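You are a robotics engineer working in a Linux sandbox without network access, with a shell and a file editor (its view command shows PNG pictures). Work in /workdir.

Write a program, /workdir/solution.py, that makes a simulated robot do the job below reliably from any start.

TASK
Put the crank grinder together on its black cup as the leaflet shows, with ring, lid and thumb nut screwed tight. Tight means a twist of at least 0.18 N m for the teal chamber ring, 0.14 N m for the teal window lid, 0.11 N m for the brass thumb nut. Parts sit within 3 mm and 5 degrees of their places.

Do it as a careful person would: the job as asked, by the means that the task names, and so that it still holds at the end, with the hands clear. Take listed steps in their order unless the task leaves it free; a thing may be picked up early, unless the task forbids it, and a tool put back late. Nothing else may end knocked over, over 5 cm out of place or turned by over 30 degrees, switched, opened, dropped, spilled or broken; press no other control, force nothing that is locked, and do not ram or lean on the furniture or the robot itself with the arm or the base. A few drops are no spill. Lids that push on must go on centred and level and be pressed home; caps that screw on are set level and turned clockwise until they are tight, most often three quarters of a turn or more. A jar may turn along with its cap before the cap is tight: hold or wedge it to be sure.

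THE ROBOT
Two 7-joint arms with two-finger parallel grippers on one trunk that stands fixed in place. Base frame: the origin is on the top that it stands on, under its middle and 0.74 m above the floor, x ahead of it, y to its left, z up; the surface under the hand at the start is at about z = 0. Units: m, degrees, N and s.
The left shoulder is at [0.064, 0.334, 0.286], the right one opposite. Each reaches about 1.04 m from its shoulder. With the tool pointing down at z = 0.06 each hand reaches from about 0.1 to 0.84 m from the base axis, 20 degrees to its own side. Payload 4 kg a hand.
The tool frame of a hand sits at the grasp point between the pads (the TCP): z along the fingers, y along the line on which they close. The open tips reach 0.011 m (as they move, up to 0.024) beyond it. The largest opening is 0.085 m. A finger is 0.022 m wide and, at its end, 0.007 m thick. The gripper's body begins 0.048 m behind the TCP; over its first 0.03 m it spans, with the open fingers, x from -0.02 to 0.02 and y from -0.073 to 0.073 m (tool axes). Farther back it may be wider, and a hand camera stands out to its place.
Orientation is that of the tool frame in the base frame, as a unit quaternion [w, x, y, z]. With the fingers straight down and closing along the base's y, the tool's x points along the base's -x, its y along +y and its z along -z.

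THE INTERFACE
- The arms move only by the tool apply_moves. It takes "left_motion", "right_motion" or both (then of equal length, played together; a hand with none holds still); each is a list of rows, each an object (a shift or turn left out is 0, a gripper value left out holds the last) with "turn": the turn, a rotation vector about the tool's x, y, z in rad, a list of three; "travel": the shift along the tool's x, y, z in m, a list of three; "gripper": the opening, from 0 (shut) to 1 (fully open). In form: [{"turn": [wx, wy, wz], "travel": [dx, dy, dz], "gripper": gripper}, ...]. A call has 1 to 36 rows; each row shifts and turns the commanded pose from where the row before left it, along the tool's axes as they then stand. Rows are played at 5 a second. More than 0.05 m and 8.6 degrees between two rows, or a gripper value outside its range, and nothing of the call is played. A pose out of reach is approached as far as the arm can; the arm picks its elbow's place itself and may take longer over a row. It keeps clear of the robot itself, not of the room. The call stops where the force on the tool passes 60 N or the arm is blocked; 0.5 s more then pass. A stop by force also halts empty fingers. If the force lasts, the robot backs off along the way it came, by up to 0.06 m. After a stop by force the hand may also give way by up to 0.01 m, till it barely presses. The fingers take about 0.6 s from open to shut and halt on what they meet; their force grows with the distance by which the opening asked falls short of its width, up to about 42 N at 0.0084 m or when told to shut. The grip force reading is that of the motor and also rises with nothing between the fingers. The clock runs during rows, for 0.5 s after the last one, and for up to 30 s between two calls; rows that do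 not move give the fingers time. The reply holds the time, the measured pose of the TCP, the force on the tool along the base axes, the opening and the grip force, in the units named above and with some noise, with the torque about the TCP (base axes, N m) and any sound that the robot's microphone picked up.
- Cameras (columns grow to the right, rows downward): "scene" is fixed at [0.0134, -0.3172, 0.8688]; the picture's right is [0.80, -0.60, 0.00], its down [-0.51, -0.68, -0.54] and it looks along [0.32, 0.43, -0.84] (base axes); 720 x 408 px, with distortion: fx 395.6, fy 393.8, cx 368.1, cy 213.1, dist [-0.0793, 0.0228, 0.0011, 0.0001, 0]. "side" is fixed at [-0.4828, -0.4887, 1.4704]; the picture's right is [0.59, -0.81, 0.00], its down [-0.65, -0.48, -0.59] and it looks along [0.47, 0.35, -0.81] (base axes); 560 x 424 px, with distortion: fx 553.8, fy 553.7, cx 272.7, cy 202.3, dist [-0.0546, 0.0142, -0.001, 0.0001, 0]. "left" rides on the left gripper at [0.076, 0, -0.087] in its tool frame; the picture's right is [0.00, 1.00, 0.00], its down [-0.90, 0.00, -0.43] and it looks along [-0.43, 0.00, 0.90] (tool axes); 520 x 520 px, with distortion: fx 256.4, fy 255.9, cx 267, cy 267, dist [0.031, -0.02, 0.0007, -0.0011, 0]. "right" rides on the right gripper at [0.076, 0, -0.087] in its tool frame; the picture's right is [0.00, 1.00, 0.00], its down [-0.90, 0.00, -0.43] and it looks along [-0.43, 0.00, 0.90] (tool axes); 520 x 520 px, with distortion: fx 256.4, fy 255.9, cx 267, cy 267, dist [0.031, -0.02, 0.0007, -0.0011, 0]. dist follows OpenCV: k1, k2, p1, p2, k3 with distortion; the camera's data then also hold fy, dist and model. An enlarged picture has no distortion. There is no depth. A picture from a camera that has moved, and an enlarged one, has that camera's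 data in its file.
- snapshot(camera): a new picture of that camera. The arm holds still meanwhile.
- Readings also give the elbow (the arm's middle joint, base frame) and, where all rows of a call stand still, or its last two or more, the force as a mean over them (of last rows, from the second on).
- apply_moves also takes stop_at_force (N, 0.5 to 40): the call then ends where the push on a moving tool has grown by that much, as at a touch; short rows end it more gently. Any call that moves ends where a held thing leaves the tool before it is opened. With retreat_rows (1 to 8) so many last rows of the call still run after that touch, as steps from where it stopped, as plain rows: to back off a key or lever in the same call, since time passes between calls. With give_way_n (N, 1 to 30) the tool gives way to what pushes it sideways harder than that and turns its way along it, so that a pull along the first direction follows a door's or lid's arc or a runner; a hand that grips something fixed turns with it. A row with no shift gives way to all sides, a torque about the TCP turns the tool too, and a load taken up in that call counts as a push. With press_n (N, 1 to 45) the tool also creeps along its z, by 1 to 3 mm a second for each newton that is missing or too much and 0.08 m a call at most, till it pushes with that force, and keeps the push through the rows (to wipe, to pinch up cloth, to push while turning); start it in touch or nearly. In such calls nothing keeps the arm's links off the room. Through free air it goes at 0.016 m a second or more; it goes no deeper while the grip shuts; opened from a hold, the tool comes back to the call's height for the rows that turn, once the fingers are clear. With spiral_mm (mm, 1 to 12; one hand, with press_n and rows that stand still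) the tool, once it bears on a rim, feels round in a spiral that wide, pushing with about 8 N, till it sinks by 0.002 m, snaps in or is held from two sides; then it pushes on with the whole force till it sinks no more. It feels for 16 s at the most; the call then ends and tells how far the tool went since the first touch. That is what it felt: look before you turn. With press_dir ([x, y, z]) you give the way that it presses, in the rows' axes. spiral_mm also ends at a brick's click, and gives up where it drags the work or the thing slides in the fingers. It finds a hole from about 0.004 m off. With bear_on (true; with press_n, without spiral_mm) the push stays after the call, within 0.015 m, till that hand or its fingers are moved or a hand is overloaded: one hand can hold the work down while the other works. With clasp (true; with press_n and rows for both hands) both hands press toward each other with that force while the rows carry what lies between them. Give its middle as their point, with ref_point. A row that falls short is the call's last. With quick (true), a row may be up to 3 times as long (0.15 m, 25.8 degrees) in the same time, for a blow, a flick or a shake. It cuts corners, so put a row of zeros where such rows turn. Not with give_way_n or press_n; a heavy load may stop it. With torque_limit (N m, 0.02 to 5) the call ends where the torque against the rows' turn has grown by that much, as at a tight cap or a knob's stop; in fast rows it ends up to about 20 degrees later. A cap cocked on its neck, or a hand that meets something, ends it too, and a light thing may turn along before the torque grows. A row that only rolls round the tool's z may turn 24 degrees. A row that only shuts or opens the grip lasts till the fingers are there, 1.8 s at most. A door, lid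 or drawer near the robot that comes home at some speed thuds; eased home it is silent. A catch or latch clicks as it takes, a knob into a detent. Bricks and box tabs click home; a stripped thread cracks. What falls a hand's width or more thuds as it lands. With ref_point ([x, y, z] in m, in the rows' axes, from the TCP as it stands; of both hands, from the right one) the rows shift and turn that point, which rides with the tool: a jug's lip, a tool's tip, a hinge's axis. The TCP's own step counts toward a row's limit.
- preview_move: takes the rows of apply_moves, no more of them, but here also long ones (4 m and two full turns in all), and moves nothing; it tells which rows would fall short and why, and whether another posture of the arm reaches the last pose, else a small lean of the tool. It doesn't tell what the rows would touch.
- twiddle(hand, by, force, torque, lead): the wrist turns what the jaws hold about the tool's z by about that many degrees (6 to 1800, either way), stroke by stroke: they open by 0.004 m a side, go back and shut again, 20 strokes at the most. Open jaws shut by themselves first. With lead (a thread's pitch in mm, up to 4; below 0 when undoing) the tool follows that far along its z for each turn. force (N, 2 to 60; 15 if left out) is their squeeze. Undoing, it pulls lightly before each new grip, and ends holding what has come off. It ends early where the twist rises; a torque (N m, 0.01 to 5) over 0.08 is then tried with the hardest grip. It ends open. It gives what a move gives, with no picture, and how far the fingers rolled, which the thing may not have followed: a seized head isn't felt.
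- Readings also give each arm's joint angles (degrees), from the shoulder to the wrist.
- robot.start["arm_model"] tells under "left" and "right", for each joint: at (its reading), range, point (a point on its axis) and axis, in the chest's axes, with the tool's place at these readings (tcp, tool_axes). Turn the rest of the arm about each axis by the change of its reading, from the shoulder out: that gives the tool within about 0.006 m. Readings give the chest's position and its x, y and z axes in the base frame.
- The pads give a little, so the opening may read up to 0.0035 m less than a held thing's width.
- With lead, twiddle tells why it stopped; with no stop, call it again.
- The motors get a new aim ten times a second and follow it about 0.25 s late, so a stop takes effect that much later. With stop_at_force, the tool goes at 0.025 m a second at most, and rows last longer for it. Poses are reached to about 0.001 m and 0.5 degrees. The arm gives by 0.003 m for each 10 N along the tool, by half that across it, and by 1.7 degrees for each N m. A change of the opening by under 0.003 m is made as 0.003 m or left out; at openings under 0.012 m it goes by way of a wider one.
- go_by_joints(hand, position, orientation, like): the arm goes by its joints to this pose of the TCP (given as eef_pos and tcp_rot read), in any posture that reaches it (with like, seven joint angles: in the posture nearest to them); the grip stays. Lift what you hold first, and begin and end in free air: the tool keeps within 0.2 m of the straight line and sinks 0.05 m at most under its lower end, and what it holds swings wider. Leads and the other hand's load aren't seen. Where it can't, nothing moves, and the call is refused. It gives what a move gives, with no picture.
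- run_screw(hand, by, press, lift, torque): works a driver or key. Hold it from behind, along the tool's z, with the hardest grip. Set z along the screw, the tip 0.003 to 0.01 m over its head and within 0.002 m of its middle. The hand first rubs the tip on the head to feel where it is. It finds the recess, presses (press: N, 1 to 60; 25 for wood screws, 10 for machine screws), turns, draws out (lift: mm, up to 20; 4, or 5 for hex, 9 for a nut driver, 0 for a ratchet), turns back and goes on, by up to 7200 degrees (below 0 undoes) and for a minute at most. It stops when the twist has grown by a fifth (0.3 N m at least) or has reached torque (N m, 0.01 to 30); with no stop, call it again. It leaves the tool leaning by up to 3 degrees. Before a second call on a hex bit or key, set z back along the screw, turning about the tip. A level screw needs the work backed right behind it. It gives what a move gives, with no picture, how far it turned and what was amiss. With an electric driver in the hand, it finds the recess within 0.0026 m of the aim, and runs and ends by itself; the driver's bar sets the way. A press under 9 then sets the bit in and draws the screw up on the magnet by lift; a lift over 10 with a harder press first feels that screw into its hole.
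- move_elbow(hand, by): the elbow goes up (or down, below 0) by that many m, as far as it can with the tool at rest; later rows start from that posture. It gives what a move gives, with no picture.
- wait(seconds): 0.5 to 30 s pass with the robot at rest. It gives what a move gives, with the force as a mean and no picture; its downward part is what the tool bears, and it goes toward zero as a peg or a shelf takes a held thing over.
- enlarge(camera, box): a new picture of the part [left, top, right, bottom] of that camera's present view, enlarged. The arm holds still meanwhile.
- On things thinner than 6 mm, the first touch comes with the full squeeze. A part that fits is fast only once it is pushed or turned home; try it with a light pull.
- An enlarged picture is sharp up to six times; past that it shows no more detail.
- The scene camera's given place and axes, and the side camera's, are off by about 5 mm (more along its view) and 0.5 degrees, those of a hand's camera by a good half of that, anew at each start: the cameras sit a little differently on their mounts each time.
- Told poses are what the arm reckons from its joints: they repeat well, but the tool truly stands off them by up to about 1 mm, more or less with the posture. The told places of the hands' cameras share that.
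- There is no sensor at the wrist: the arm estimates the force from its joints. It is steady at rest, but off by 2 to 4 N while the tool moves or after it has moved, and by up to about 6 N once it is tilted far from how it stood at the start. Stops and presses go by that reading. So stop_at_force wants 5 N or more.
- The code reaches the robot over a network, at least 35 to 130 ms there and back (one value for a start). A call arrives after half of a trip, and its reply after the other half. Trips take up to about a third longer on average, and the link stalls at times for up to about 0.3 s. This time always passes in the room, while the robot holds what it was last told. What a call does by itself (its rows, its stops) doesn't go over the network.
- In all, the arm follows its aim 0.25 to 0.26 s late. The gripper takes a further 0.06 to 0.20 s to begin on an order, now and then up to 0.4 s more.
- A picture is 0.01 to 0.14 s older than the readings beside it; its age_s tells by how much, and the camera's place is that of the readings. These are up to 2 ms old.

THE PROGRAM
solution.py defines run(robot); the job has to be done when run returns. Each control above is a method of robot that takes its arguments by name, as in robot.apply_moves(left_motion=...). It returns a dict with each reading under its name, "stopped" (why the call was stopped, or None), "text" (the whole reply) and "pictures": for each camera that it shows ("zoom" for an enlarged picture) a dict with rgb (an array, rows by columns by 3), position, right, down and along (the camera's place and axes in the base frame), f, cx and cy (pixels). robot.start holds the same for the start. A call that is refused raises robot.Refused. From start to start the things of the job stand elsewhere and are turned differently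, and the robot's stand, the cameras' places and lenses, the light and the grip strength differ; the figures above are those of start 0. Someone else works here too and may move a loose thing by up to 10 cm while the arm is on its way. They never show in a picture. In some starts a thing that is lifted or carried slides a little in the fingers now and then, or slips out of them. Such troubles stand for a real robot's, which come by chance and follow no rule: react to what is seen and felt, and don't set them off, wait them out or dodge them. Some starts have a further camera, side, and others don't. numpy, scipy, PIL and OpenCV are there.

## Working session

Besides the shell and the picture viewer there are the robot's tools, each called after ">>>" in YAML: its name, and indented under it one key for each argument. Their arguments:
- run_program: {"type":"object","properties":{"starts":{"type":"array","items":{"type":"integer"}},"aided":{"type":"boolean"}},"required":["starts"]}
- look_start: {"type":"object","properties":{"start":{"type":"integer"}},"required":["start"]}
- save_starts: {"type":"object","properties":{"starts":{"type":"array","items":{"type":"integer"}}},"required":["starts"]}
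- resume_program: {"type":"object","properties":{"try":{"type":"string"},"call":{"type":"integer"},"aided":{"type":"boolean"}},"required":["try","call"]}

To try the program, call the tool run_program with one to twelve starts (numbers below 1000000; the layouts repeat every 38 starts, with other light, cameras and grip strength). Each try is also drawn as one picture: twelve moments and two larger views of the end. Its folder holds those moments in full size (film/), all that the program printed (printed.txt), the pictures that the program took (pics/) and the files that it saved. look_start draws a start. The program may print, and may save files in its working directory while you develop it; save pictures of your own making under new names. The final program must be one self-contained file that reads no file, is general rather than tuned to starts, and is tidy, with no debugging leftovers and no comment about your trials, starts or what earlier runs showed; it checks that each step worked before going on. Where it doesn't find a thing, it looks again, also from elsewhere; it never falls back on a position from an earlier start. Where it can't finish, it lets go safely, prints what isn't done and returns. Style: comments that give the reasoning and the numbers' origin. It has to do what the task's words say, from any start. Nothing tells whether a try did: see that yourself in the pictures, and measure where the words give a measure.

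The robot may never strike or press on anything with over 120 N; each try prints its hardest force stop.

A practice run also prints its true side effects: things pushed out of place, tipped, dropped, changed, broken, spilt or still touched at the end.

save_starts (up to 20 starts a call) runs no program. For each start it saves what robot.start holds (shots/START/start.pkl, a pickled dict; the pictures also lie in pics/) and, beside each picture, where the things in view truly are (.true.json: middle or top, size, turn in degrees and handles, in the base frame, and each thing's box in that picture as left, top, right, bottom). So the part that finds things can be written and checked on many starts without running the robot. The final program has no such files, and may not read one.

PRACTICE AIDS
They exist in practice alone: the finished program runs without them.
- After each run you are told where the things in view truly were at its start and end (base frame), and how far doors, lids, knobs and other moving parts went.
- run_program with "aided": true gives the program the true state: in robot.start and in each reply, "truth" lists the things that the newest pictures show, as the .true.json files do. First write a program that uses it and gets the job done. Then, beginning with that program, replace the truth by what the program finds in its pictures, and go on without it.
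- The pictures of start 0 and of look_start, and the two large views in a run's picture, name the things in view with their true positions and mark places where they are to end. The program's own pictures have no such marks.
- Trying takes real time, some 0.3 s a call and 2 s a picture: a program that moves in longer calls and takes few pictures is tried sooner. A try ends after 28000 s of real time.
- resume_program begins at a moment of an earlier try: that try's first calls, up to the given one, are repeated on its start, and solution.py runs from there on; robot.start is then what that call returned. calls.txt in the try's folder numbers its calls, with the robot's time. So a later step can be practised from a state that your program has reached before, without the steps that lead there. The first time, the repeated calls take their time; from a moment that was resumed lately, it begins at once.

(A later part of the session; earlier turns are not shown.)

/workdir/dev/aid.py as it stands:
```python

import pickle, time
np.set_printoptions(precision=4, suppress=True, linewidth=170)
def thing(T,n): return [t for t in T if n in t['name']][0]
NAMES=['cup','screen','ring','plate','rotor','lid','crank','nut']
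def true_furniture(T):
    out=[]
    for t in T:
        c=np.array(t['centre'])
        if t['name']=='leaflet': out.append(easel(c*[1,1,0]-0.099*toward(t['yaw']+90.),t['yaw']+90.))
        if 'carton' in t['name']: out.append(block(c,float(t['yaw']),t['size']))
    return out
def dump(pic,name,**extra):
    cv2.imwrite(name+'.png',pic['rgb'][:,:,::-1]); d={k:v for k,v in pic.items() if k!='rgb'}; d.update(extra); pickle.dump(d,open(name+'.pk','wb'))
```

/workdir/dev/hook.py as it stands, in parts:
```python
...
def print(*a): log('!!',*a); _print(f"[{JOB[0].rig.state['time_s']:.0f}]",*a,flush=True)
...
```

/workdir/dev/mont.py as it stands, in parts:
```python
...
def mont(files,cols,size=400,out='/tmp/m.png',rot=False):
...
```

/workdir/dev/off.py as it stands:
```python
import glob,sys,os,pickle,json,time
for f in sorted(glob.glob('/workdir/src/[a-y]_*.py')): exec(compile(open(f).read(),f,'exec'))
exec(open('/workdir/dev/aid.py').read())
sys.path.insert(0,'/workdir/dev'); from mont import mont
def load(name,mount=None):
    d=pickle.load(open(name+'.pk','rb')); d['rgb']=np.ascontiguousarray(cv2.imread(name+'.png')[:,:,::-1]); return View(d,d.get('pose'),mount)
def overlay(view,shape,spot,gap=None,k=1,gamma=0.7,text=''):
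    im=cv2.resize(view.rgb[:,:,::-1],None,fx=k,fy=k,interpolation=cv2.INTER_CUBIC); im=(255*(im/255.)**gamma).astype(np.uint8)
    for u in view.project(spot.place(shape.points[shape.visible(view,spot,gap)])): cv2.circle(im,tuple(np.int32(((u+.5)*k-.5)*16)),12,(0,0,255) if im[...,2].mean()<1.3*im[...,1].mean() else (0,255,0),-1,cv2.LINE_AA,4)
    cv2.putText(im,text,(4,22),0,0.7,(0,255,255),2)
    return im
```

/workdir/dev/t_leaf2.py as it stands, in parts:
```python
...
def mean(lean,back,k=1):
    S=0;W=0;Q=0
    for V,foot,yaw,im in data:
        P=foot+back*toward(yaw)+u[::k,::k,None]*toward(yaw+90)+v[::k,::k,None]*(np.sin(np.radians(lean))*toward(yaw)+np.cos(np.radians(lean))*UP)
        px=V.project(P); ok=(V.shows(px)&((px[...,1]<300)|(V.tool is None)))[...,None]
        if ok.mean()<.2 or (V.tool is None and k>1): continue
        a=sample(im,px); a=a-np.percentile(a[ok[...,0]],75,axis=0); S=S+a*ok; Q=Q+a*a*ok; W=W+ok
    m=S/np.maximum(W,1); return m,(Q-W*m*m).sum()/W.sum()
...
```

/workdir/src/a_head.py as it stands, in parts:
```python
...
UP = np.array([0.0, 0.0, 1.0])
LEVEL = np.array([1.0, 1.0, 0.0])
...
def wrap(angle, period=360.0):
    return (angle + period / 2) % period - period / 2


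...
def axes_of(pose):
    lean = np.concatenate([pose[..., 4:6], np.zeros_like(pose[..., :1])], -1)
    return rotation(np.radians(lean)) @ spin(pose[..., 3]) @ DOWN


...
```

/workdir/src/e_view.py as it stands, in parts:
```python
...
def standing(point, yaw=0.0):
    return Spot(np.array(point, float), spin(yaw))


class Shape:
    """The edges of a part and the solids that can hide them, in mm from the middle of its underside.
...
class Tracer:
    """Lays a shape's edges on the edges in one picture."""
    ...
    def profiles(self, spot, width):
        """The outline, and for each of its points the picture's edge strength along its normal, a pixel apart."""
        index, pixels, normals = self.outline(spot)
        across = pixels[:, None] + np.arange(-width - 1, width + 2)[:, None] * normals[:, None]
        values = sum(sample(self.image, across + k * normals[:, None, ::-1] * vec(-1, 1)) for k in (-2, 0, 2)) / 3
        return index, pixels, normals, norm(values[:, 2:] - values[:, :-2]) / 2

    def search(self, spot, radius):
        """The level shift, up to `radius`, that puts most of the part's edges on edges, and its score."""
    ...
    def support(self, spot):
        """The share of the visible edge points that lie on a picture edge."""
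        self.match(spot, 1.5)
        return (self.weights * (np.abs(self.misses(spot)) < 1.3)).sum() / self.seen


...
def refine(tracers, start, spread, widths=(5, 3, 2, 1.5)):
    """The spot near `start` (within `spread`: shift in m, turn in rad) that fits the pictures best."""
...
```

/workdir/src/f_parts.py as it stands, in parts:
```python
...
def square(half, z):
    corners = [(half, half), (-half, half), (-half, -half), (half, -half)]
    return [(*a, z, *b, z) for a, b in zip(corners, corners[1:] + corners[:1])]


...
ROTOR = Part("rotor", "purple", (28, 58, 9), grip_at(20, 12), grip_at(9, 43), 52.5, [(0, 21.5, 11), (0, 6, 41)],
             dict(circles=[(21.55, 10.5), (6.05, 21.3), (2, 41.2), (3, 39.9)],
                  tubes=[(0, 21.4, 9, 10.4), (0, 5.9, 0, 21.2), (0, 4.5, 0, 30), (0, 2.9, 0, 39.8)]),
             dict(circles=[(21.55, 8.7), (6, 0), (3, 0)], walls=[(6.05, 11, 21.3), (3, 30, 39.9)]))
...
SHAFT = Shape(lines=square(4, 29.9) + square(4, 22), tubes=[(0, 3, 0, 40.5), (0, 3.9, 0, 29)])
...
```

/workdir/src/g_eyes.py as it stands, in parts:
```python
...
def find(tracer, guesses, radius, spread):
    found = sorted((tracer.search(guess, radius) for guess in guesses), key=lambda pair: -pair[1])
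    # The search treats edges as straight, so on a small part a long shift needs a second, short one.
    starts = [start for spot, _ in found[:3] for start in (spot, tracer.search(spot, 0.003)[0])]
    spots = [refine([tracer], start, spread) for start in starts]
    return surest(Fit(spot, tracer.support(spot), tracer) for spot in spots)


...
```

>>> run_program:
  starts: [159,161,170,174,175,176,177,178,180,182,183,184]

```text
start 159: the program ran to its end; ended at 1198 s after 732 calls; force stops 0; side effects: none; picture: runs/042_start159/film.png
truly, at the start (base frame, m): black catch cup middle [0.42, -0.228, 0.011], turned -165.0 degrees; gold sifting screen middle [0.256, 0.059, 0.006], turned -50.0 degrees; red toothed plate middle [0.46, 0.06, 0.008], turned -63.0 degrees; purple rotor middle [0.528, 0.148, 0.021], turned 175.0 degrees; grinder crank middle [0.517, -0.161, 0.015], turned 13.0 degrees; teal chamber ring middle [0.182, -0.33, 0.017], turned 131.0 degrees; teal window lid middle [0.214, 0.208, 0.011], turned 29.0 degrees; brass thumb nut middle [0.407, -0.102, 0.006], turned -110.0 degrees; stock carton middle [0.4, -0.57, 0.045], turned -87.0 degrees; leaflet middle [0.713, -0.11, 0.133], turned -91.0 degrees; stock carton middle [0.4, 0.43, 0.045], turned -93.0 degrees
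truly, at the end (base frame, m): black catch cup middle [0.408, -0.222, 0.011], turned 96.0 degrees; gold sifting screen middle [0.409, -0.223, 0.023], turned 77.0 degrees; red toothed plate middle [0.408, -0.222, 0.053], turned 1.0 degrees; purple rotor middle [0.408, -0.222, 0.073], turned -99.0 degrees; grinder crank middle [0.412, -0.202, 0.089], turned 78.0 degrees; teal chamber ring middle [0.408, -0.222, 0.033], turned -49.0 degrees; teal window lid middle [0.408, -0.222, 0.056], turned 94.0 degrees; brass thumb nut middle [0.408, -0.222, 0.088], turned -179.0 degrees; stock carton middle [0.4, 0.43, 0.045], turned -93.0 degrees; stock carton middle [0.4, -0.57, 0.045], turned -87.0 degrees
At the ring: the part has slipped out of the fingers.
The ring is tight: the turning wrist read 0.62 N m.
At the plate: the part has slipped out of the fingers.
The lid is tight: the turning wrist read 0.81 N m.
The nut is tight: the crank's knob bore 0.26 N m.
The grinder is assembled and its three threads are tight.

start 161: the program ran to its end; ended at 1085 s after 640 calls; force stops 0; side effects: none; picture: runs/042_start161/film.png
truly, at the start (base frame, m): black catch cup middle [0.205, -0.011, 0.011], turned -178.0 degrees; gold sifting screen middle [0.447, 0.262, 0.006], turned 148.0 degrees; red toothed plate middle [0.305, -0.019, 0.008], turned -153.0 degrees; purple rotor middle [0.352, 0.357, 0.021], turned 35.0 degrees; grinder crank middle [0.324, -0.146, 0.015], turned -154.0 degrees; teal chamber ring middle [0.237, 0.103, 0.017], turned -45.0 degrees; teal window lid middle [0.403, 0.088, 0.011], turned -129.0 degrees; brass thumb nut middle [0.421, 0.157, 0.006], turned 13.0 degrees; leaflet middle [0.672, 0.026, 0.133], turned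 -86.0 degrees; stock carton middle [0.4, -0.47, 0.045], turned -87.0 degrees; stock carton middle [0.4, 0.53, 0.045], turned -93.0 degrees
truly, at the end (base frame, m): black catch cup middle [0.215, -0.093, 0.011], turned 45.0 degrees; gold sifting screen middle [0.215, -0.093, 0.023], turned -135.0 degrees; red toothed plate middle [0.215, -0.093, 0.053], turned 145.0 degrees; purple rotor middle [0.216, -0.093, 0.073], turned 160.0 degrees; grinder crank middle [0.235, -0.101, 0.089], turned -23.0 degrees; teal chamber ring middle [0.215, -0.093, 0.033], turned 45.0 degrees; teal window lid middle [0.215, -0.093, 0.056], turned 3.0 degrees; brass thumb nut middle [0.216, -0.093, 0.088], turned -139.0 degrees; stock carton middle [0.4, -0.47, 0.045], turned -87.0 degrees; stock carton middle [0.4, 0.53, 0.045], turned -93.0 degrees
Calibrating on the plate failed: this is not the plate.
Calibrating on the plate failed: this is not the plate.
The ring is tight: the turning wrist read 0.91 N m.
The lid is tight: the turning wrist read 0.61 N m.
The nut is tight: the crank's knob bore 0.24 N m.
The grinder is assembled and its three threads are tight.

start 170: the program ran to its end; ended at 1268 s after 735 calls; force stops 0; side effects: none; picture: runs/042_start170/film.png
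truly, at the start (base frame, m): black catch cup middle [0.361, 0.057, 0.011], turned 123.0 degrees; gold sifting screen middle [0.423, 0.25, 0.006], turned 6.0 degrees; red toothed plate middle [0.356, -0.057, 0.008], turned 116.0 degrees; purple rotor middle [0.482, -0.054, 0.021], turned -34.0 degrees; grinder crank middle [0.287, -0.244, 0.015], turned 150.0 degrees; teal chamber ring middle [0.382, -0.228, 0.017], turned 66.0 degrees; teal window lid middle [0.453, 0.342, 0.011], turned 124.0 degrees; brass thumb nut middle [0.46, 0.155, 0.006], turned 47.0 degrees; leaflet middle [0.661, 0.118, 0.133], turned -86.0 degrees; stock carton middle [0.4, 0.53, 0.045], turned -93.0 degrees; stock carton middle [0.4, -0.47, 0.045], turned -87.0 degrees
truly, at the end (base frame, m): black catch cup middle [0.365, 0.056, 0.011], turned -165.0 degrees; gold sifting screen middle [0.365, 0.056, 0.023], turned 142.0 degrees; red toothed plate middle [0.365, 0.056, 0.053], turned 122.0 degrees; purple rotor middle [0.366, 0.055, 0.073], turned 136.0 degrees; grinder crank middle [0.351, 0.041, 0.089], turned -135.0 degrees; teal chamber ring middle [0.365, 0.056, 0.033], turned 104.0 degrees; teal window lid middle [0.365, 0.056, 0.056], turned -78.0 degrees; brass thumb nut middle [0.366, 0.055, 0.088], turned -41.0 degrees; stock carton middle [0.4, -0.47, 0.045], turned -87.0 degrees; stock carton middle [0.4, 0.53, 0.045], turned -93.0 degrees
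The ring is tight: the turning wrist read 0.75 N m.
At the rotor: the part has slipped out of the fingers.
The lid is tight: the turning wrist read 0.74 N m.
At the crank: the part has slipped out of the fingers.
The nut is tight: the crank's knob bore 0.26 N m.
The grinder is assembled and its three threads are tight.

start 174: the program ran to its end; ended at 1124 s after 657 calls; force stops 0; side effects: none; picture: runs/042_start174/film.png
truly, at the start (base frame, m): black catch cup middle [0.189, 0.112, 0.011], turned 126.0 degrees; gold sifting screen middle [0.327, 0.26, 0.006], turned 44.0 degrees; red toothed plate middle [0.393, 0.078, 0.008], turned -124.0 degrees; purple rotor middle [0.166, -0.051, 0.021], turned -122.0 degrees; grinder crank middle [0.279, -0.301, 0.015], turned 12.0 degrees; teal chamber ring middle [0.399, -0.153, 0.017], turned 58.0 degrees; teal window lid middle [0.482, 0.307, 0.011], turned -150.0 degrees; brass thumb nut middle [0.397, -0.057, 0.006], turned 49.0 degrees; leaflet middle [0.609, 0.034, 0.133], turned -89.0 degrees; stock carton middle [0.3, 0.53, 0.045], turned -93.0 degrees
truly, at the end (base frame, m): black catch cup middle [0.255, 0.085, 0.011], turned -95.0 degrees; gold sifting screen middle [0.255, 0.085, 0.023], turned -174.0 degrees; red toothed plate middle [0.255, 0.085, 0.053], turned -20.0 degrees; purple rotor middle [0.255, 0.084, 0.073], turned 60.0 degrees; grinder crank middle [0.237, 0.095, 0.089], turned 150.0 degrees; teal chamber ring middle [0.255, 0.085, 0.033], turned 110.0 degrees; teal window lid middle [0.255, 0.085, 0.056], turned 87.0 degrees; brass thumb nut middle [0.255, 0.084, 0.088], turned 97.0 degrees; stock carton middle [0.3, -0.47, 0.045], turned -87.0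 degrees; stock carton middle [0.3, 0.53, 0.045], turned -93.0 degrees
The ring is tight: the turning wrist read 0.70 N m.
The lid is tight: the turning wrist read 0.76 N m.
The nut is tight: the crank's knob bore 0.23 N m.
The grinder is assembled and its three threads are tight.

start 175: the program ran to its end; ended at 1353 s after 780 calls; force stops 0; side effects: none; picture: runs/042_start175/film.png
truly, at the start (base frame, m): black catch cup middle [0.36, 0.248, 0.011], turned -111.0 degrees; gold sifting screen middle [0.155, 0.128, 0.006], turned -135.0 degrees; red toothed plate middle [0.271, 0.101, 0.008], turned -139.0 degrees; purple rotor middle [0.349, 0.417, 0.021], turned 158.0 degrees; grinder crank middle [0.135, -0.239, 0.015], turned 62.0 degrees; teal chamber ring middle [0.235, -0.019, 0.017], turned -140.0 degrees; teal window lid middle [0.252, 0.364, 0.011], turned 179.0 degrees; brass thumb nut middle [0.368, 0.156, 0.006], turned -151.0 degrees; leaflet middle [0.532, 0.134, 0.133], turned -89.0 degrees; stock carton middle [0.25, 0.63, 0.045], turned -93.0 degrees
truly, at the end (base frame, m): black catch cup middle [0.336, -0.117, 0.011], turned 62.0 degrees; red toothed plate middle [0.335, -0.117, 0.053], turned -35.0 degrees; purple rotor middle [0.335, -0.117, 0.073], turned 171.0 degrees; grinder crank middle [0.337, -0.097, 0.089], turned 82.0 degrees; teal chamber ring middle [0.336, -0.117, 0.033], turned 45.0 degrees; teal window lid middle [0.336, -0.117, 0.056], turned 124.0 degrees; brass thumb nut middle [0.335, -0.117, 0.088], turned 99.0 degrees; stock carton middle [0.25, -0.37, 0.045], turned -87.0 degrees; stock carton middle [0.25, 0.63, 0.045], turned -93.0 degrees
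Calibrating on the ring failed: this is not the ring.
Calibrating on the lid failed: this is not the lid.
At the cup: the part has slipped out of the fingers.
The ring is tight: the turning wrist read 0.71 N m.
At the rotor: the part has slipped out of the fingers.
The lid is tight: the turning wrist read 0.70 N m.
The nut is tight: the crank's knob bore 0.23 N m.
The grinder is assembled and its three threads are tight.

start 176: the program ran to its end; ended at 1188 s after 721 calls; force stops 0; side effects: none; picture: runs/042_start176/film.png
truly, at the start (base frame, m): black catch cup middle [0.441, 0.111, 0.011], turned 1.0 degrees; gold sifting screen middle [0.452, 0.028, 0.006], turned 50.0 degrees; red toothed plate middle [0.242, -0.278, 0.008], turned 159.0 degrees; purple rotor middle [0.46, -0.089, 0.021], turned 50.0 degrees; grinder crank middle [0.336, -0.306, 0.015], turned 93.0 degrees; teal chamber ring middle [0.418, -0.193, 0.017], turned 82.0 degrees; teal window lid middle [0.212, 0.123, 0.011], turned -9.0 degrees; brass thumb nut middle [0.336, -0.053, 0.006], turned 21.0 degrees; leaflet middle [0.7, -0.119, 0.133], turned -93.0 degrees; stock carton middle [0.4, -0.57, 0.045], turned -87.0 degrees; stock carton middle [0.4, 0.43, 0.045], turned -93.0 degrees
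truly, at the end (base frame, m): black catch cup middle [0.365, 0.068, 0.011], turned 115.0 degrees; gold sifting screen middle [0.366, 0.068, 0.023], turned -178.0 degrees; red toothed plate middle [0.365, 0.068, 0.053], turned -52.0 degrees; purple rotor middle [0.366, 0.067, 0.073], turned 35.0 degrees; grinder crank middle [0.349, 0.055, 0.089], turned -146.0 degrees; teal chamber ring middle [0.365, 0.068, 0.033], turned -146.0 degrees; teal window lid middle [0.365, 0.068, 0.056], turned -166.0 degrees; brass thumb nut middle [0.366, 0.067, 0.088], turned -24.0 degrees; stock carton middle [0.4, 0.43, 0.045], turned -93.0 degrees; stock carton middle [0.4, -0.57, 0.045], turned -87.0 degrees
Calibrating on the ring failed: this is not the ring.
The ring is tight: the turning wrist read 0.65 N m.
At the plate: the part has slipped out of the fingers.
At the lid: the part has slipped out of the fingers.
The lid is tight: the turning wrist read 0.92 N m.
The nut is tight: the crank's knob bore 0.23 N m.
The grinder is assembled and its three threads are tight.

start 177: the program ran to its end; ended at 1084 s after 638 calls; force stops 0; side effects: none; picture: runs/042_start177/film.png
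truly, at the start (base frame, m): black catch cup middle [0.285, 0.005, 0.011], turned 171.0 degrees; gold sifting screen middle [0.221, 0.264, 0.006], turned -152.0 degrees; red toothed plate middle [0.414, -0.219, 0.008], turned 80.0 degrees; purple rotor middle [0.278, 0.093, 0.021], turned -145.0 degrees; grinder crank middle [0.379, 0.006, 0.015], turned 21.0 degrees; teal chamber ring middle [0.251, -0.286, 0.017], turned -10.0 degrees; teal window lid middle [0.366, 0.284, 0.011], turned -114.0 degrees; brass thumb nut middle [0.417, 0.14, 0.006], turned 65.0 degrees; leaflet middle [0.588, 0.114, 0.133], turned -96.0 degrees; stock carton middle [0.3, 0.53, 0.045], turned -93.0 degrees; stock carton middle [0.3, -0.47, 0.045], turned -87.0 degrees
truly, at the end (base frame, m): black catch cup middle [0.276, -0.103, 0.011], turned -173.0 degrees; gold sifting screen middle [0.276, -0.103, 0.023], turned -69.0 degrees; red toothed plate middle [0.276, -0.103, 0.053], turned 76.0 degrees; purple rotor middle [0.275, -0.103, 0.073], turned 86.0 degrees; grinder crank middle [0.277, -0.082, 0.089], turned 83.0 degrees; teal chamber ring middle [0.276, -0.103, 0.033], turned -36.0 degrees; teal window lid middle [0.276, -0.103, 0.056], turned 3.0 degrees; brass thumb nut middle [0.275, -0.103, 0.088], turned 138.0 degrees; stock carton middle [0.3, -0.47, 0.045], turned -87.0 degrees; stock carton middle [0.3, 0.53, 0.045], turned -93.0 degrees
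The ring is tight: the turning wrist read 0.76 N m.
The lid is tight: the turning wrist read 0.99 N m.
The nut is tight: the crank's knob bore 0.23 N m.
The grinder is assembled and its three threads are tight.

start 178: the program ran to its end; ended at 1280 s after 738 calls; force stops 0; side effects: none; picture: runs/042_start178/film.png
truly, at the start (base frame, m): black catch cup middle [0.4, 0.013, 0.011], turned 51.0 degrees; gold sifting screen middle [0.185, 0.14, 0.006], turned 138.0 degrees; red toothed plate middle [0.535, -0.324, 0.008], turned 38.0 degrees; purple rotor middle [0.295, 0.161, 0.021], turned 129.0 degrees; grinder crank middle [0.397, -0.208, 0.015], turned -152.0 degrees; teal chamber ring middle [0.255, -0.202, 0.017], turned -111.0 degrees; teal window lid middle [0.31, 0.332, 0.011], turned -122.0 degrees; brass thumb nut middle [0.18, -0.265, 0.006], turned -40.0 degrees; leaflet middle [0.621, 0.103, 0.133], turned -91.0 degrees; stock carton middle [0.35, -0.52, 0.045], turned -87.0 degrees
truly, at the end (base frame, m): black catch cup middle [0.398, -0.009, 0.011], turned 8.0 degrees; gold sifting screen middle [0.398, -0.01, 0.023], turned 60.0 degrees; red toothed plate middle [0.398, -0.009, 0.053], turned 118.0 degrees; purple rotor middle [0.398, -0.01, 0.073], turned -38.0 degrees; grinder crank middle [0.382, 0.003, 0.089], turned 141.0 degrees; teal chamber ring middle [0.398, -0.009, 0.033], turned 140.0 degrees; teal window lid middle [0.398, -0.009, 0.056], turned -48.0 degrees; brass thumb nut middle [0.398, -0.01, 0.088], turned 105.0 degrees; stock carton middle [0.35, 0.48, 0.045], turned -93.0 degrees; stock carton middle [0.35, -0.52, 0.045], turned -87.0 degrees
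At the ring: the part has slipped out of the fingers.
At the ring: the part has slipped out of the fingers.
The ring is tight: the turning wrist read 0.83 N m.
The lid is tight: the turning wrist read 0.75 N m.
At the crank: the part has slipped out of the fingers.
The nut is tight: the crank's knob bore 0.22 N m.
The grinder is assembled and its three threads are tight.

start 180: the program ran to its end; ended at 1126 s after 678 calls; force stops 0; side effects: none; picture: runs/042_start180/film.png
truly, at the start (base frame, m): black catch cup middle [0.341, -0.103, 0.011], turned -56.0 degrees; gold sifting screen middle [0.044, 0.225, 0.006], turned 16.0 degrees; red toothed plate middle [0.135, 0.061, 0.008], turned 108.0 degrees; purple rotor middle [0.219, 0.032, 0.021], turned 68.0 degrees; grinder crank middle [0.34, 0.057, 0.015], turned 112.0 degrees; teal chamber ring middle [0.221, -0.081, 0.017], turned -20.0 degrees; teal window lid middle [0.123, 0.188, 0.011], turned 40.0 degrees; brass thumb nut middle [-0.034, 0.073, 0.006], turned -117.0 degrees; leaflet middle [0.364, 0.333, 0.133], turned -45.0 degrees; stock carton middle [0.544, -0.262, 0.045], turned -42.0 degrees
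truly, at the end (base frame, m): black catch cup middle [0.392, -0.045, 0.011], turned -159.0 degrees; gold sifting screen middle [0.393, -0.045, 0.023], turned 62.0 degrees; red toothed plate middle [0.392, -0.045, 0.053], turned -148.0 degrees; purple rotor middle [0.392, -0.046, 0.073], turned -126.0 degrees; grinder crank middle [0.375, -0.035, 0.089], turned 147.0 degrees; teal chamber ring middle [0.392, -0.045, 0.033], turned 48.0 degrees; teal window lid middle [0.392, -0.045, 0.056], turned 129.0 degrees; brass thumb nut middle [0.392, -0.046, 0.088], turned 55.0 degrees; leaflet middle [0.364, 0.333, 0.133], turned -45.0 degrees; stock carton middle [0.544, -0.262, 0.045], turned -42.0 degrees
The ring is tight: the turning wrist read 0.75 N m.
The lid is tight: the turning wrist read 0.59 N m.
The nut is tight: the crank's knob bore 0.24 N m.
The grinder is assembled and its three threads are tight.

start 182: the program ran to its end; ended at 1552 s after 899 calls; force stops 0; side effects: none; picture: runs/042_start182/film.png
truly, at the start (base frame, m): black catch cup middle [0.487, -0.022, 0.011], turned -35.0 degrees; gold sifting screen middle [0.309, 0.287, 0.006], turned 99.0 degrees; red toothed plate middle [0.38, -0.305, 0.008], turned -64.0 degrees; purple rotor middle [0.44, 0.178, 0.021], turned 104.0 degrees; grinder crank middle [0.253, 0.044, 0.015], turned -67.0 degrees; teal chamber ring middle [0.363, -0.19, 0.017], turned -98.0 degrees; teal window lid middle [0.468, 0.29, 0.011], turned 3.0 degrees; brass thumb nut middle [0.308, 0.041, 0.006], turned 7.0 degrees; stock carton middle [0.4, -0.47, 0.045], turned -87.0 degrees; leaflet middle [0.697, -0.044, 0.133], turned -89.0 degrees; stock carton middle [0.4, 0.53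, 0.045], turned -93.0 degrees
truly, at the end (base frame, m): black catch cup middle [0.478, -0.016, 0.011], turned 43.0 degrees; gold sifting screen middle [0.478, -0.016, 0.023], turned 6.0 degrees; red toothed plate middle [0.478, -0.016, 0.053], turned -128.0 degrees; purple rotor middle [0.478, -0.016, 0.073], turned 12.0 degrees; grinder crank middle [0.474, 0.004, 0.089], turned 99.0 degrees; teal chamber ring middle [0.478, -0.016, 0.033], turned 72.0 degrees; teal window lid middle [0.478, -0.016, 0.056], turned -105.0 degrees; brass thumb nut middle [0.478, -0.016, 0.088], turned -158.0 degrees; stock carton middle [0.4, -0.47, 0.045], turned -87.0 degrees; stock carton middle [0.4, 0.53, 0.045], turned -93.0 degrees
At the screen: the part has slipped out of the fingers.
The ring is tight: the turning wrist read 0.73 N m.
At the lid: the part has slipped out of the fingers.
At the lid: the part has slipped out of the fingers.
The lid is tight: the turning wrist read 0.79 N m.
At the crank: the part has slipped out of the fingers.
At the crank: the crank does not go on.
The nut is tight: the crank's knob bore 0.23 N m.
The grinder is assembled and its three threads are tight.

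start 183: the program ran to its end; ended at 1152 s after 690 calls; force stops 0; side effects: none; picture: runs/042_start183/film.png
truly, at the start (base frame, m): black catch cup middle [0.427, 0.144, 0.011], turned 137.0 degrees; gold sifting screen middle [0.344, 0.193, 0.006], turned -6.0 degrees; red toothed plate middle [0.162, -0.114, 0.008], turned 59.0 degrees; purple rotor middle [0.51, -0.003, 0.021], turned -89.0 degrees; grinder crank middle [0.349, -0.195, 0.015], turned 59.0 degrees; teal chamber ring middle [0.416, 0.003, 0.017], turned 119.0 degrees; teal window lid middle [0.407, 0.354, 0.011], turned 129.0 degrees; brass thumb nut middle [0.414, -0.132, 0.006], turned 56.0 degrees; leaflet middle [0.677, 0.205, 0.133], turned -89.0 degrees; stock carton middle [0.4, -0.37, 0.045], turned -87.0 degrees
truly, at the end (base frame, m): black catch cup middle [0.422, 0.139, 0.011], turned 118.0 degrees; gold sifting screen middle [0.422, 0.139, 0.023], turned 143.0 degrees; red toothed plate middle [0.422, 0.139, 0.053], turned 106.0 degrees; purple rotor middle [0.422, 0.138, 0.073], turned -69.0 degrees; grinder crank middle [0.415, 0.157, 0.089], turned 109.0 degrees; teal chamber ring middle [0.422, 0.139, 0.033], turned -93.0 degrees; teal window lid middle [0.422, 0.139, 0.056], turned 78.0 degrees; brass thumb nut middle [0.422, 0.138, 0.088], turned 50.0 degrees; stock carton middle [0.4, -0.37, 0.045], turned -87.0 degrees; stock carton middle [0.4, 0.63, 0.045], turned -93.0 degrees
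The ring is tight: the turning wrist read 0.73 N m.
At the plate: the part has slipped out of the fingers.
At the plate: the part has slipped out of the fingers.
The lid is tight: the turning wrist read 0.82 N m.
The nut is tight: the crank's knob bore 0.25 N m.
The grinder is assembled and its three threads are tight.

start 184: the program ran to its end; ended at 1150 s after 666 calls; force stops 0; side effects: none; picture: runs/042_start184/film.png
truly, at the start (base frame, m): black catch cup middle [0.23, -0.331, 0.011], turned 1.0 degrees; gold sifting screen middle [0.401, 0.199, 0.006], turned 43.0 degrees; red toothed plate middle [0.435, 0.028, 0.008], turned -20.0 degrees; purple rotor middle [0.305, 0.104, 0.021], turned 22.0 degrees; grinder crank middle [0.466, -0.219, 0.015], turned -60.0 degrees; teal chamber ring middle [0.249, -0.197, 0.017], turned 63.0 degrees; teal window lid middle [0.328, 0.347, 0.011], turned -157.0 degrees; brass thumb nut middle [0.36, -0.018, 0.006], turned -29.0 degrees; leaflet middle [0.604, 0.097, 0.133], turned -93.0 degrees; stock carton middle [0.35, -0.52, 0.045], turned -87.0 degrees
truly, at the end (base frame, m): black catch cup middle [0.332, -0.106, 0.011], turned -85.0 degrees; gold sifting screen middle [0.332, -0.106, 0.023], turned -164.0 degrees; red toothed plate middle [0.332, -0.106, 0.053], turned -36.0 degrees; purple rotor middle [0.331, -0.106, 0.073], turned 176.0 degrees; grinder crank middle [0.333, -0.086, 0.089], turned 83.0 degrees; teal chamber ring middle [0.332, -0.106, 0.033], turned 99.0 degrees; teal window lid middle [0.332, -0.106, 0.056], turned -68.0 degrees; brass thumb nut middle [0.331, -0.106, 0.088], turned 94.0 degrees; stock carton middle [0.35, 0.48, 0.045], turned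 -93.0 degrees; stock carton middle [0.35, -0.52, 0.045], turned -87.0 degrees
Calibrating on the plate failed: this is not the plate.
Calibrating on the lid failed: this is not the lid.
The ring is tight: the turning wrist read 0.66 N m.
The lid is tight: the turning wrist read 0.85 N m.
The nut is tight: the crank's knob bore 0.23 N m.
The grinder is assembled and its three threads are tight.
```

```bash
cd /workdir; ls runs/042_start175/pics | grep -c zoom.png; ls runs/042_start175/pics | head -5; cat dev/mont.py; python3 - <<'E'
import glob,cv2,numpy as np
F=sorted(glob.glob('/workdir/runs/042_start175/pics/*zoom*.png'))
print(len(F))
ims=[]
for i,f in enumerate(F[24:64]):
    im=cv2.resize(cv2.imread(f),(150,150),interpolation=cv2.INTER_AREA); cv2.putText(im,f.split('/')[-1][:3],(2,14),0,.5,(0,0,255),1); ims.append(im)
while len(ims)%10: ims.append(np.zeros_like(ims[0]))
cv2.imwrite('/tmp/m.png',np.vstack([np.hstack(ims[i:i+10]) for i in range(0,len(ims),10)]))
E
```

```text
96
000_left.json
000_left.png
000_right.json
000_right.png
000_scene.json
import sys,cv2,numpy as np
def mont(files,cols,size=400,out='/tmp/m.png',rot=False):
    ims=[]
    for f in files:
        i=cv2.imread(f) if isinstance(f,str) else f
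        o=np.zeros((size,size,3),np.uint8)
        if i is not None:
            if rot: i=cv2.rotate(i,cv2.ROTATE_180)
            k=size/max(i.shape[:2]); i=cv2.resize(i,None,fx=k,fy=k,interpolation=cv2.INTER_AREA); o[:i.shape[0],:i.shape[1]]=i[:size,:size]
        if isinstance(f,str): cv2.putText(o,f.split('/')[-1][:-4],(3,14),0,0.5,(0,255,255),1)
        ims.append(o)
    while len(ims)%cols: ims.append(np.zeros((size,size,3),np.uint8))
    cv2.imwrite(out,np.vstack([np.hstack(ims[i:i+cols]) for i in range(0,len(ims),cols)]))
if __name__=='__main__':
    a=sys.argv[1:]; rot='-r' in a; a=[x for x in a if x!='-r']
    mont(a[2:],int(a[0]),int(a[1]),rot=rot)
96
```

View /tmp/m.png

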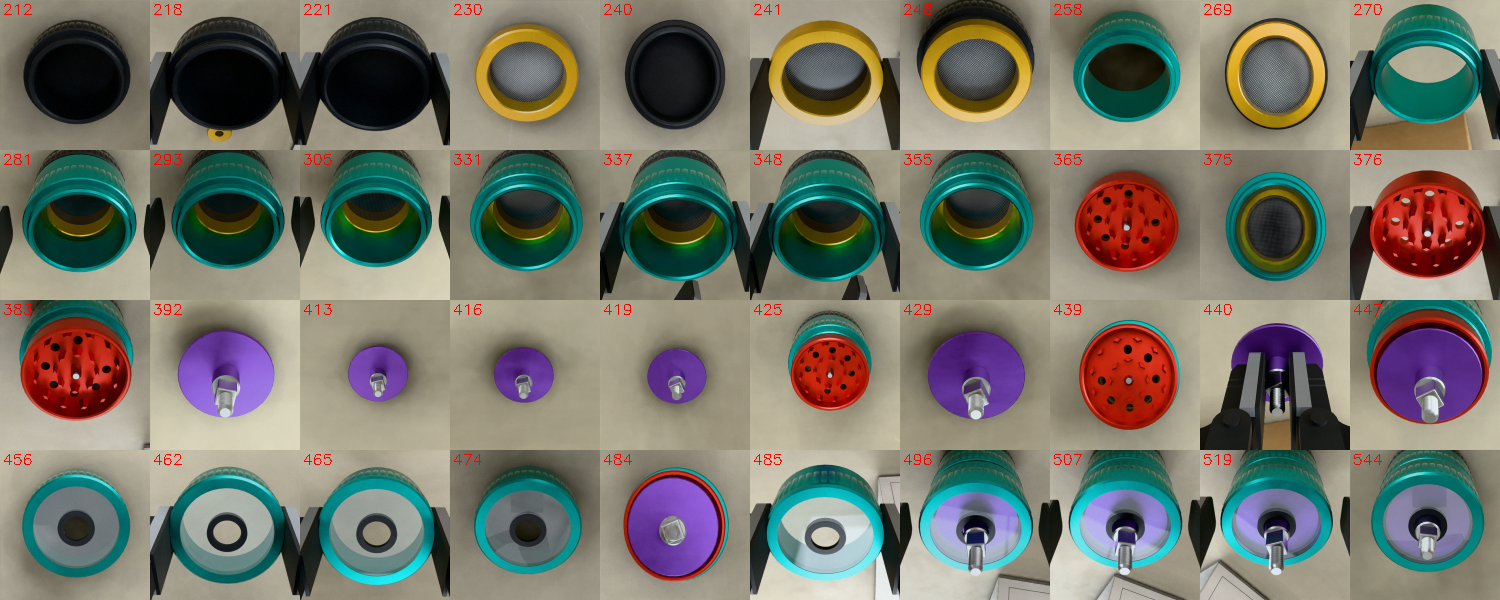

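```bash
cd /workdir && python3 - <<'E'
import glob,cv2,numpy as np
F=sorted(glob.glob('/workdir/runs/042_start182/pics/*zoom*.png'))
F=[f for f in F if 540<int(f.split('/')[-1][:3])<740][:40]
ims=[]
for i,f in enumerate(F):
    im=cv2.resize(cv2.imread(f),(150,150),interpolation=cv2.INTER_AREA); cv2.putText(im,f.split('/')[-1][:3],(2,14),0,.5,(0,0,255),1); ims.append(im)
while len(ims)%10: ims.append(np.zeros_like(ims[0]))
cv2.imwrite('/tmp/m.png',np.vstack([np.hstack(ims[i:i+10]) for i in range(0,len(ims),10)]))
E
```

```text
(no output)
```

View /tmp/m.png

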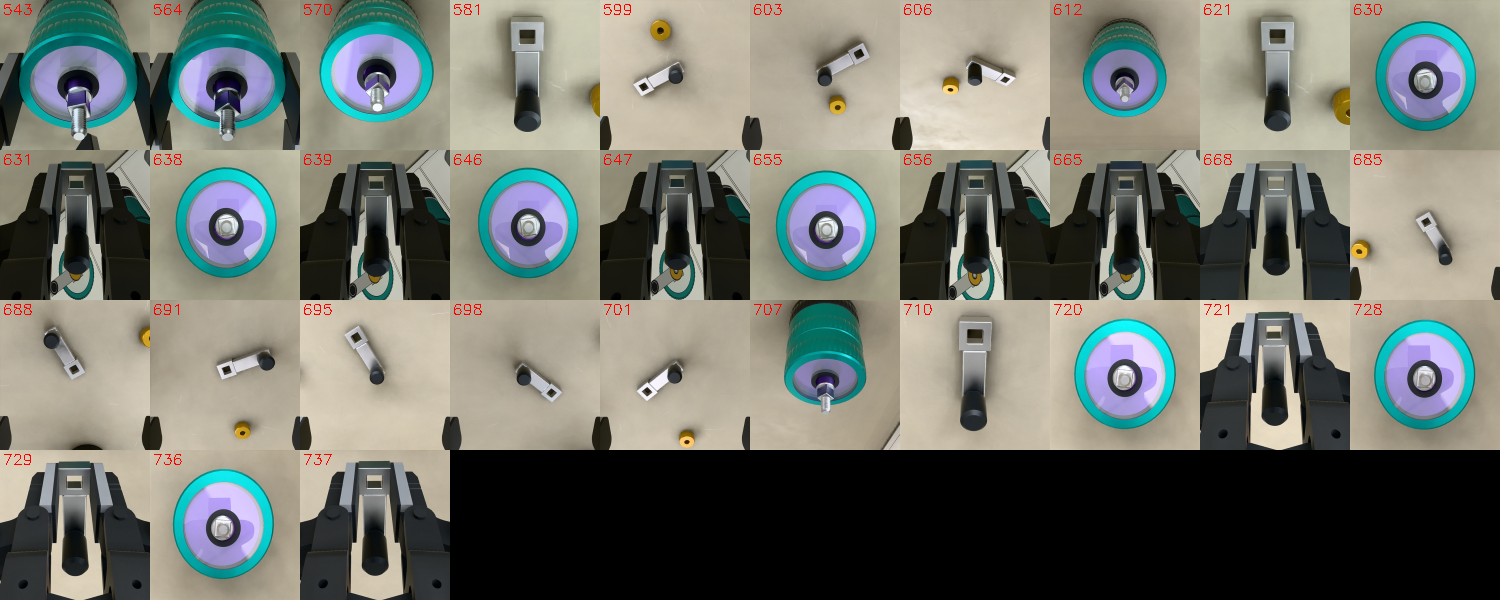

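```bash
cd /workdir && cat > dev/reps.py <<'E'
import re,sys,glob,collections
R=collections.defaultdict(list)
for d in sorted(sum((glob.glob(a) for a in sys.argv[1:]),[])):
    step=None; 
    for l in open(d+'/log.txt'):
        m=re.search(r'## (\w+) (\S+)',l)
        if m: step=m.group(2).strip("[]'") if m.group(1)=='put_on' else None; aside=False
        if '# put_aside' in l: aside=True
        if '# pick' in l: aside=False
        m=re.search(r'lowered \[(.*?)\]',l)
        if m and step and not aside: R[step].append((d.split('start')[1],float(m.group(1).split()[2])))
for k,v in R.items(): print(k,len(v),'misses',[x for x in v if x[1]>=2])
E
python3 dev/reps.py 'runs/037_*' 'runs/041_*' | cut -c1-400; python3 - <<'E'
import glob
for d in sorted(glob.glob('/workdir/runs/042_*')): print(d[-3:],len(glob.glob(d+'/pics/*zoom*.png')),end='; ')
E
cat runs/042_start182/pics/630_zoom.json | head -c 600; sed -n 630,640p runs/042_start182/calls.txt | tr '\n' ';'
```

```text
screen 24 misses [('16', 4.7), ('16', 5.1), ('16', 4.9), ('16', 4.8)]
ring 20 misses []
plate 20 misses []
rotor 22 misses [('0', 3.8), ('128', 2.8)]
lid 20 misses []
crank 24 misses [('2', 5.5), ('122', 6.6), ('124', 4.8), ('125', 7.1)]
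nut 21 misses [('129', 4.8)]
159 91; 161 79; 170 95; 174 78; 175 96; 176 88; 177 78; 178 92; 180 85; 182 127; 183 91; 184 84; {"position": [0.4827, -0.0172, 0.2184], "right": [0.7533, 0.6577, 0.0025], "down": [0.5934, -0.6814, 0.4284], "along": [0.2835, -0.3212, -0.9036], "f": 852.1, "cx": 267.9, "cy": 642.9, "age_s": 0.09}630 1082.8 s apply_moves;631 1082.8 s enlarge;632 1082.9 s preview_move;633 1088.5 s apply_moves;634 1088.6 s enlarge;635 1088.7 s preview_move;636 1092.2 s apply_moves;637 1092.3 s enlarge;638 1118.2 s preview_move;639 1121.4 s apply_moves;640 1121.4 s enlarge;
```

```bash
cd /workdir && cat > dev/t_shaft.py <<'E'
exec(open('/workdir/dev/off.py').read())
import re
S=Shape(lines=square(4,29.9)+square(4,22),circles=[(2,41.2),(3,39.9)],tubes=[(0,2.9,0,39.8),(0,3.9,0,29)])
ims=[]
for d in sorted(glob.glob('/workdir/runs/037_*')+glob.glob('/workdir/runs/041_*')):
    step=None; lid=None
    for l in open(d+'/log.txt'):
        m=re.search(r'## (\w+) (\S+)',l)
        if m: step=m.group(1)+m.group(2).strip("[]'"); lid=None
        if step!='put_oncrank': continue
        m=re.search(r'fit (v\d+_lid)',l)
        if m: lid=m.group(1)
        m=re.search(r'fit (v\d+_crank) . su (\S+).*tilt (\S+)',l)
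        if m: cr=m.groups()
        m=re.search(r'lower from \[(.*?)\] miss \[(.*?)\]',l)
        if m: miss=m.group(2)
        m=re.search(r'lowered \[(.*?)\]',l)
        if m and lid:
            D=pickle.load(open(f'{d}/{lid}.pk','rb')); v=load(f'{d}/{lid}',D['mount']); p=D['spot'][0]*LEVEL+ROTOR.seat*UP
            t=Tracer(v,SHAFT); yaws=np.arange(0,90,1.); y=yaws[np.argmax([np.sqrt(np.minimum(t.profiles(standing(p,a),1)[3],.15)).mean() for a in yaws])]
            t=Tracer(v,S); s=refine([t],standing(p,y),(.001,.001,0,0,0,.05)); off=(s.point-p)@axes_of(v.tool); low=np.array(m.group(1).split(),float)
            tr=D['truth'].get('rotor'); 
            print(d.split('start')[1],'MISS' if low[2]>2 else '    ',f'off {off[0]*1e3:5.2f} {off[1]*1e3:5.2f} dyaw {s.yaw-y:4.1f} su {t.support(s):.2f} low',np.round(low@axes_of(v.tool),1)[:2],'cr',cr[1:],f"yerr {wrap(y-tr['yaw'],90):.0f} {wrap(s.yaw-tr['yaw'],90):.1f}" if tr else '')
            if low[2]>2: ims.append(overlay(v,S,s,k=3)[480:1080,480:1080][::1,::1])
            lid=None
mont(ims,4,380)
E
python3 dev/t_shaft.py
```

```text
0      off -0.03 -0.54 dyaw  0.0 su 0.82 low [-1.3 -0.6] cr ('0.83', '2.6') yerr 1 1.0
13      off -0.36 -0.12 dyaw -4.3 su 0.78 low [-0.1 -0.1] cr ('0.86', '0.4') yerr 3 -1.3
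16      off  0.16  0.01 dyaw  1.5 su 0.88 low [ 0.6 -0.3] cr ('0.80', '2.8') yerr 2 3.5
2 MISS off -0.12 -0.58 dyaw -3.6 su 0.78 low [-0.7  0. ] cr ('0.83', '0.3') yerr 9 5.4
2      off -0.11  0.21 dyaw  0.6 su 0.83 low [0.6 0.3] cr ('0.86', '0.7') yerr -1 -0.4
21      off -0.17 -0.13 dyaw  0.1 su 0.79 low [ 0.1 -0.2] cr ('0.91', '0.2') yerr -1 -0.9
29      off  0.17 -0.30 dyaw  0.1 su 0.74 low [-0.3 -0.2] cr ('0.89', '0.6') yerr -1 -0.9
39      off  0.38 -0.30 dyaw  0.6 su 0.67 low [0.1 0.1] cr ('0.80', '1.0') yerr 0 0.6
65      off  0.29 -0.22 dyaw  1.5 su 0.84 low [-0.4 -0.1] cr ('0.90', '0.4') yerr -1 0.5
117      off  0.09  0.03 dyaw -1.1 su 0.52 low [-0.   0.1] cr ('0.90', '0.1') 
119      off -0.22 -0.04 dyaw -0.1 su 0.74 low [0.4 0. ] cr ('0.86', '1.3') 
120      off -0.36  0.25 dyaw  4.1 su 0.92 low [-0.1  1.1] cr ('0.87', '1.8') 
122 MISS off  0.42 -0.12 dyaw -0.2 su 0.53 low [-0.3 -0.1] cr ('0.93', '2.5') 
122      off -0.42 -0.12 dyaw  1.6 su 0.85 low [-0.1  0.6] cr ('0.95', '2.6') 
124 MISS off  0.35  0.41 dyaw -3.7 su 0.90 low [-0.4  1. ] cr ('0.85', '2.9') 
124      off  0.44  0.31 dyaw  1.9 su 0.85 low [0.8 0.1] cr ('0.89', '2.0') 
125 MISS off  0.27  0.02 dyaw  1.0 su 0.46 low [-0.2  0.1] cr ('0.95', '0.5') 
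125      off  0.25  0.13 dyaw -0.3 su 0.73 low [0.6 0. ] cr ('0.93', '0.7') 
126      off  0.15  0.17 dyaw  0.6 su 0.91 low [ 0.7 -0.4] cr ('0.95', '8.0') 
128      off -0.36  0.07 dyaw  0.5 su 0.71 low [-0.2  0.4] cr ('0.90', '0.3') 
129      off  0.22  0.12 dyaw  3.1 su 0.87 low [0.3 0.3] cr ('0.89', '0.5') 
131      off  0.17  0.33 dyaw -2.8 su 0.86 low [ 0.5 -0.3] cr ('0.92', '0.2') 
133      off  0.44  0.21 dyaw  1.2 su 0.88 low [0.1 0.5] cr ('0.86', '1.8') 
134      off  0.18 -0.11 dyaw -2.2 su 0.86 low [-0.1 -1.2] cr ('0.75', '3.0') 
```

View /tmp/m.png

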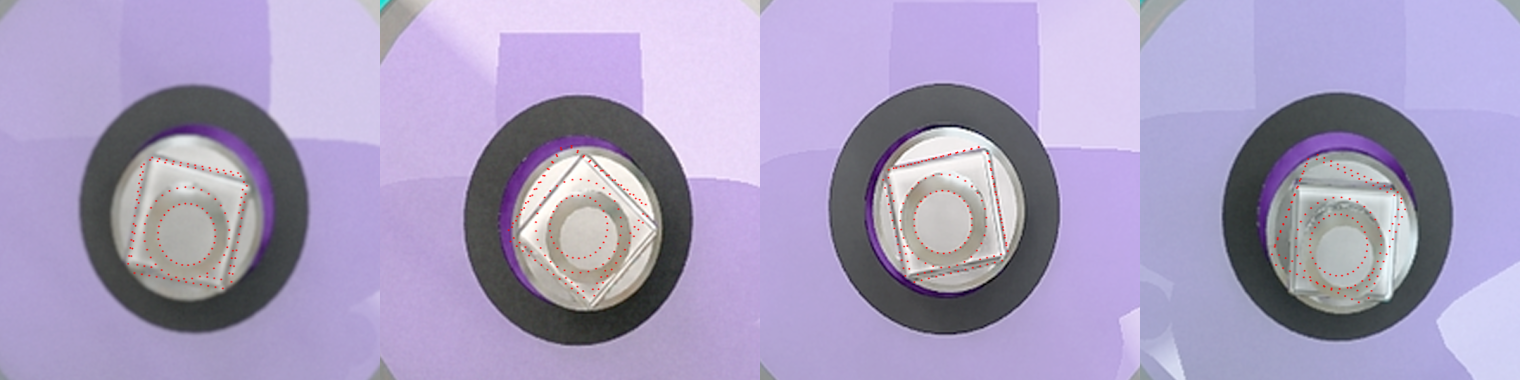

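```bash
cd /workdir && python3 - <<'E'
s=open('dev/t_shaft.py').read()
s=s.replace("circles=[(2,41.2),(3,39.9)],tubes=[(0,2.9,0,39.8),(0,3.9,0,29)])","circles=[(6.05,21.3),(2,41.2),(3,39.9)],tubes=[(0,2.9,0,39.8),(0,3.9,0,29)])")
s=s.replace("s=refine([t],standing(p,y),(.001,.001,0,0,0,.05));","s=find(t,[standing(p,a) for a in np.arange(0,90,3.)],.0015,(.001,.001,0,0,0,.05)).spot;")
s=s.replace("dyaw {s.yaw-y:4.1f}","dyaw {wrap(s.yaw-y,90):4.1f}").replace("'cr',cr[1:],","")
s=s.replace("if low[2]>2: ims","if low[2]>2 or t.support(s)<.72: ims").replace("mont(ims,4,380)","mont(ims,6,260)")
open('dev/t_shaft.py','w').write(s)
E
python3 dev/t_shaft.py
```

```text
0      off  0.02 -0.69 dyaw -5.0 su 0.89 low [-1.3 -0.6] yerr 1 -4.0
13      off -0.37 -0.13 dyaw -3.0 su 0.84 low [-0.1 -0.1] yerr 3 -0.0
16      off  0.26  0.01 dyaw -1.3 su 0.93 low [ 0.6 -0.3] yerr 2 0.7
2 MISS off -0.19 -0.59 dyaw -8.9 su 0.84 low [-0.7  0. ] yerr 9 0.1
2      off -0.08  0.24 dyaw  1.1 su 0.89 low [0.6 0.3] yerr -1 0.1
21      off -0.20 -0.15 dyaw  0.6 su 0.83 low [ 0.1 -0.2] yerr -1 -0.4
29      off  0.19 -0.29 dyaw  2.0 su 0.81 low [-0.3 -0.2] yerr -1 1.0
39      off  0.68 -0.15 dyaw  1.0 su 0.88 low [0.1 0.1] yerr 0 1.0
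65      off  0.36 -0.25 dyaw  1.0 su 0.93 low [-0.4 -0.1] yerr -1 0.0
117      off  0.38 -0.15 dyaw -1.3 su 0.85 low [-0.   0.1] 
119      off -0.17 -0.09 dyaw  4.4 su 0.91 low [0.4 0. ] 
120      off -0.35  0.27 dyaw  5.0 su 0.93 low [-0.1  1.1] 
122 MISS off -0.28  0.59 dyaw -7.5 su 0.90 low [-0.3 -0.1] 
122      off -0.46 -0.08 dyaw -4.1 su 0.91 low [-0.1  0.6] 
124 MISS off  0.36  0.44 dyaw -4.5 su 0.94 low [-0.4  1. ] 
124      off  0.55  0.42 dyaw  2.1 su 0.92 low [0.8 0.1] 
125 MISS off -0.54  0.37 dyaw 19.5 su 0.79 low [-0.2  0.1] 
125      off  0.27  0.09 dyaw  3.2 su 0.79 low [0.6 0. ] 
126      off  0.15  0.19 dyaw  0.6 su 0.92 low [ 0.7 -0.4] 
128      off -0.37  0.09 dyaw  1.3 su 0.79 low [-0.2  0.4] 
129      off  0.20  0.14 dyaw  3.5 su 0.88 low [0.3 0.3] 
131      off  0.17  0.34 dyaw -3.6 su 0.90 low [ 0.5 -0.3] 
133      off  0.50  0.24 dyaw  3.4 su 0.93 low [0.1 0.5] 
134      off  0.19 -0.12 dyaw -2.5 su 0.89 low [-0.1 -1.2] 
```

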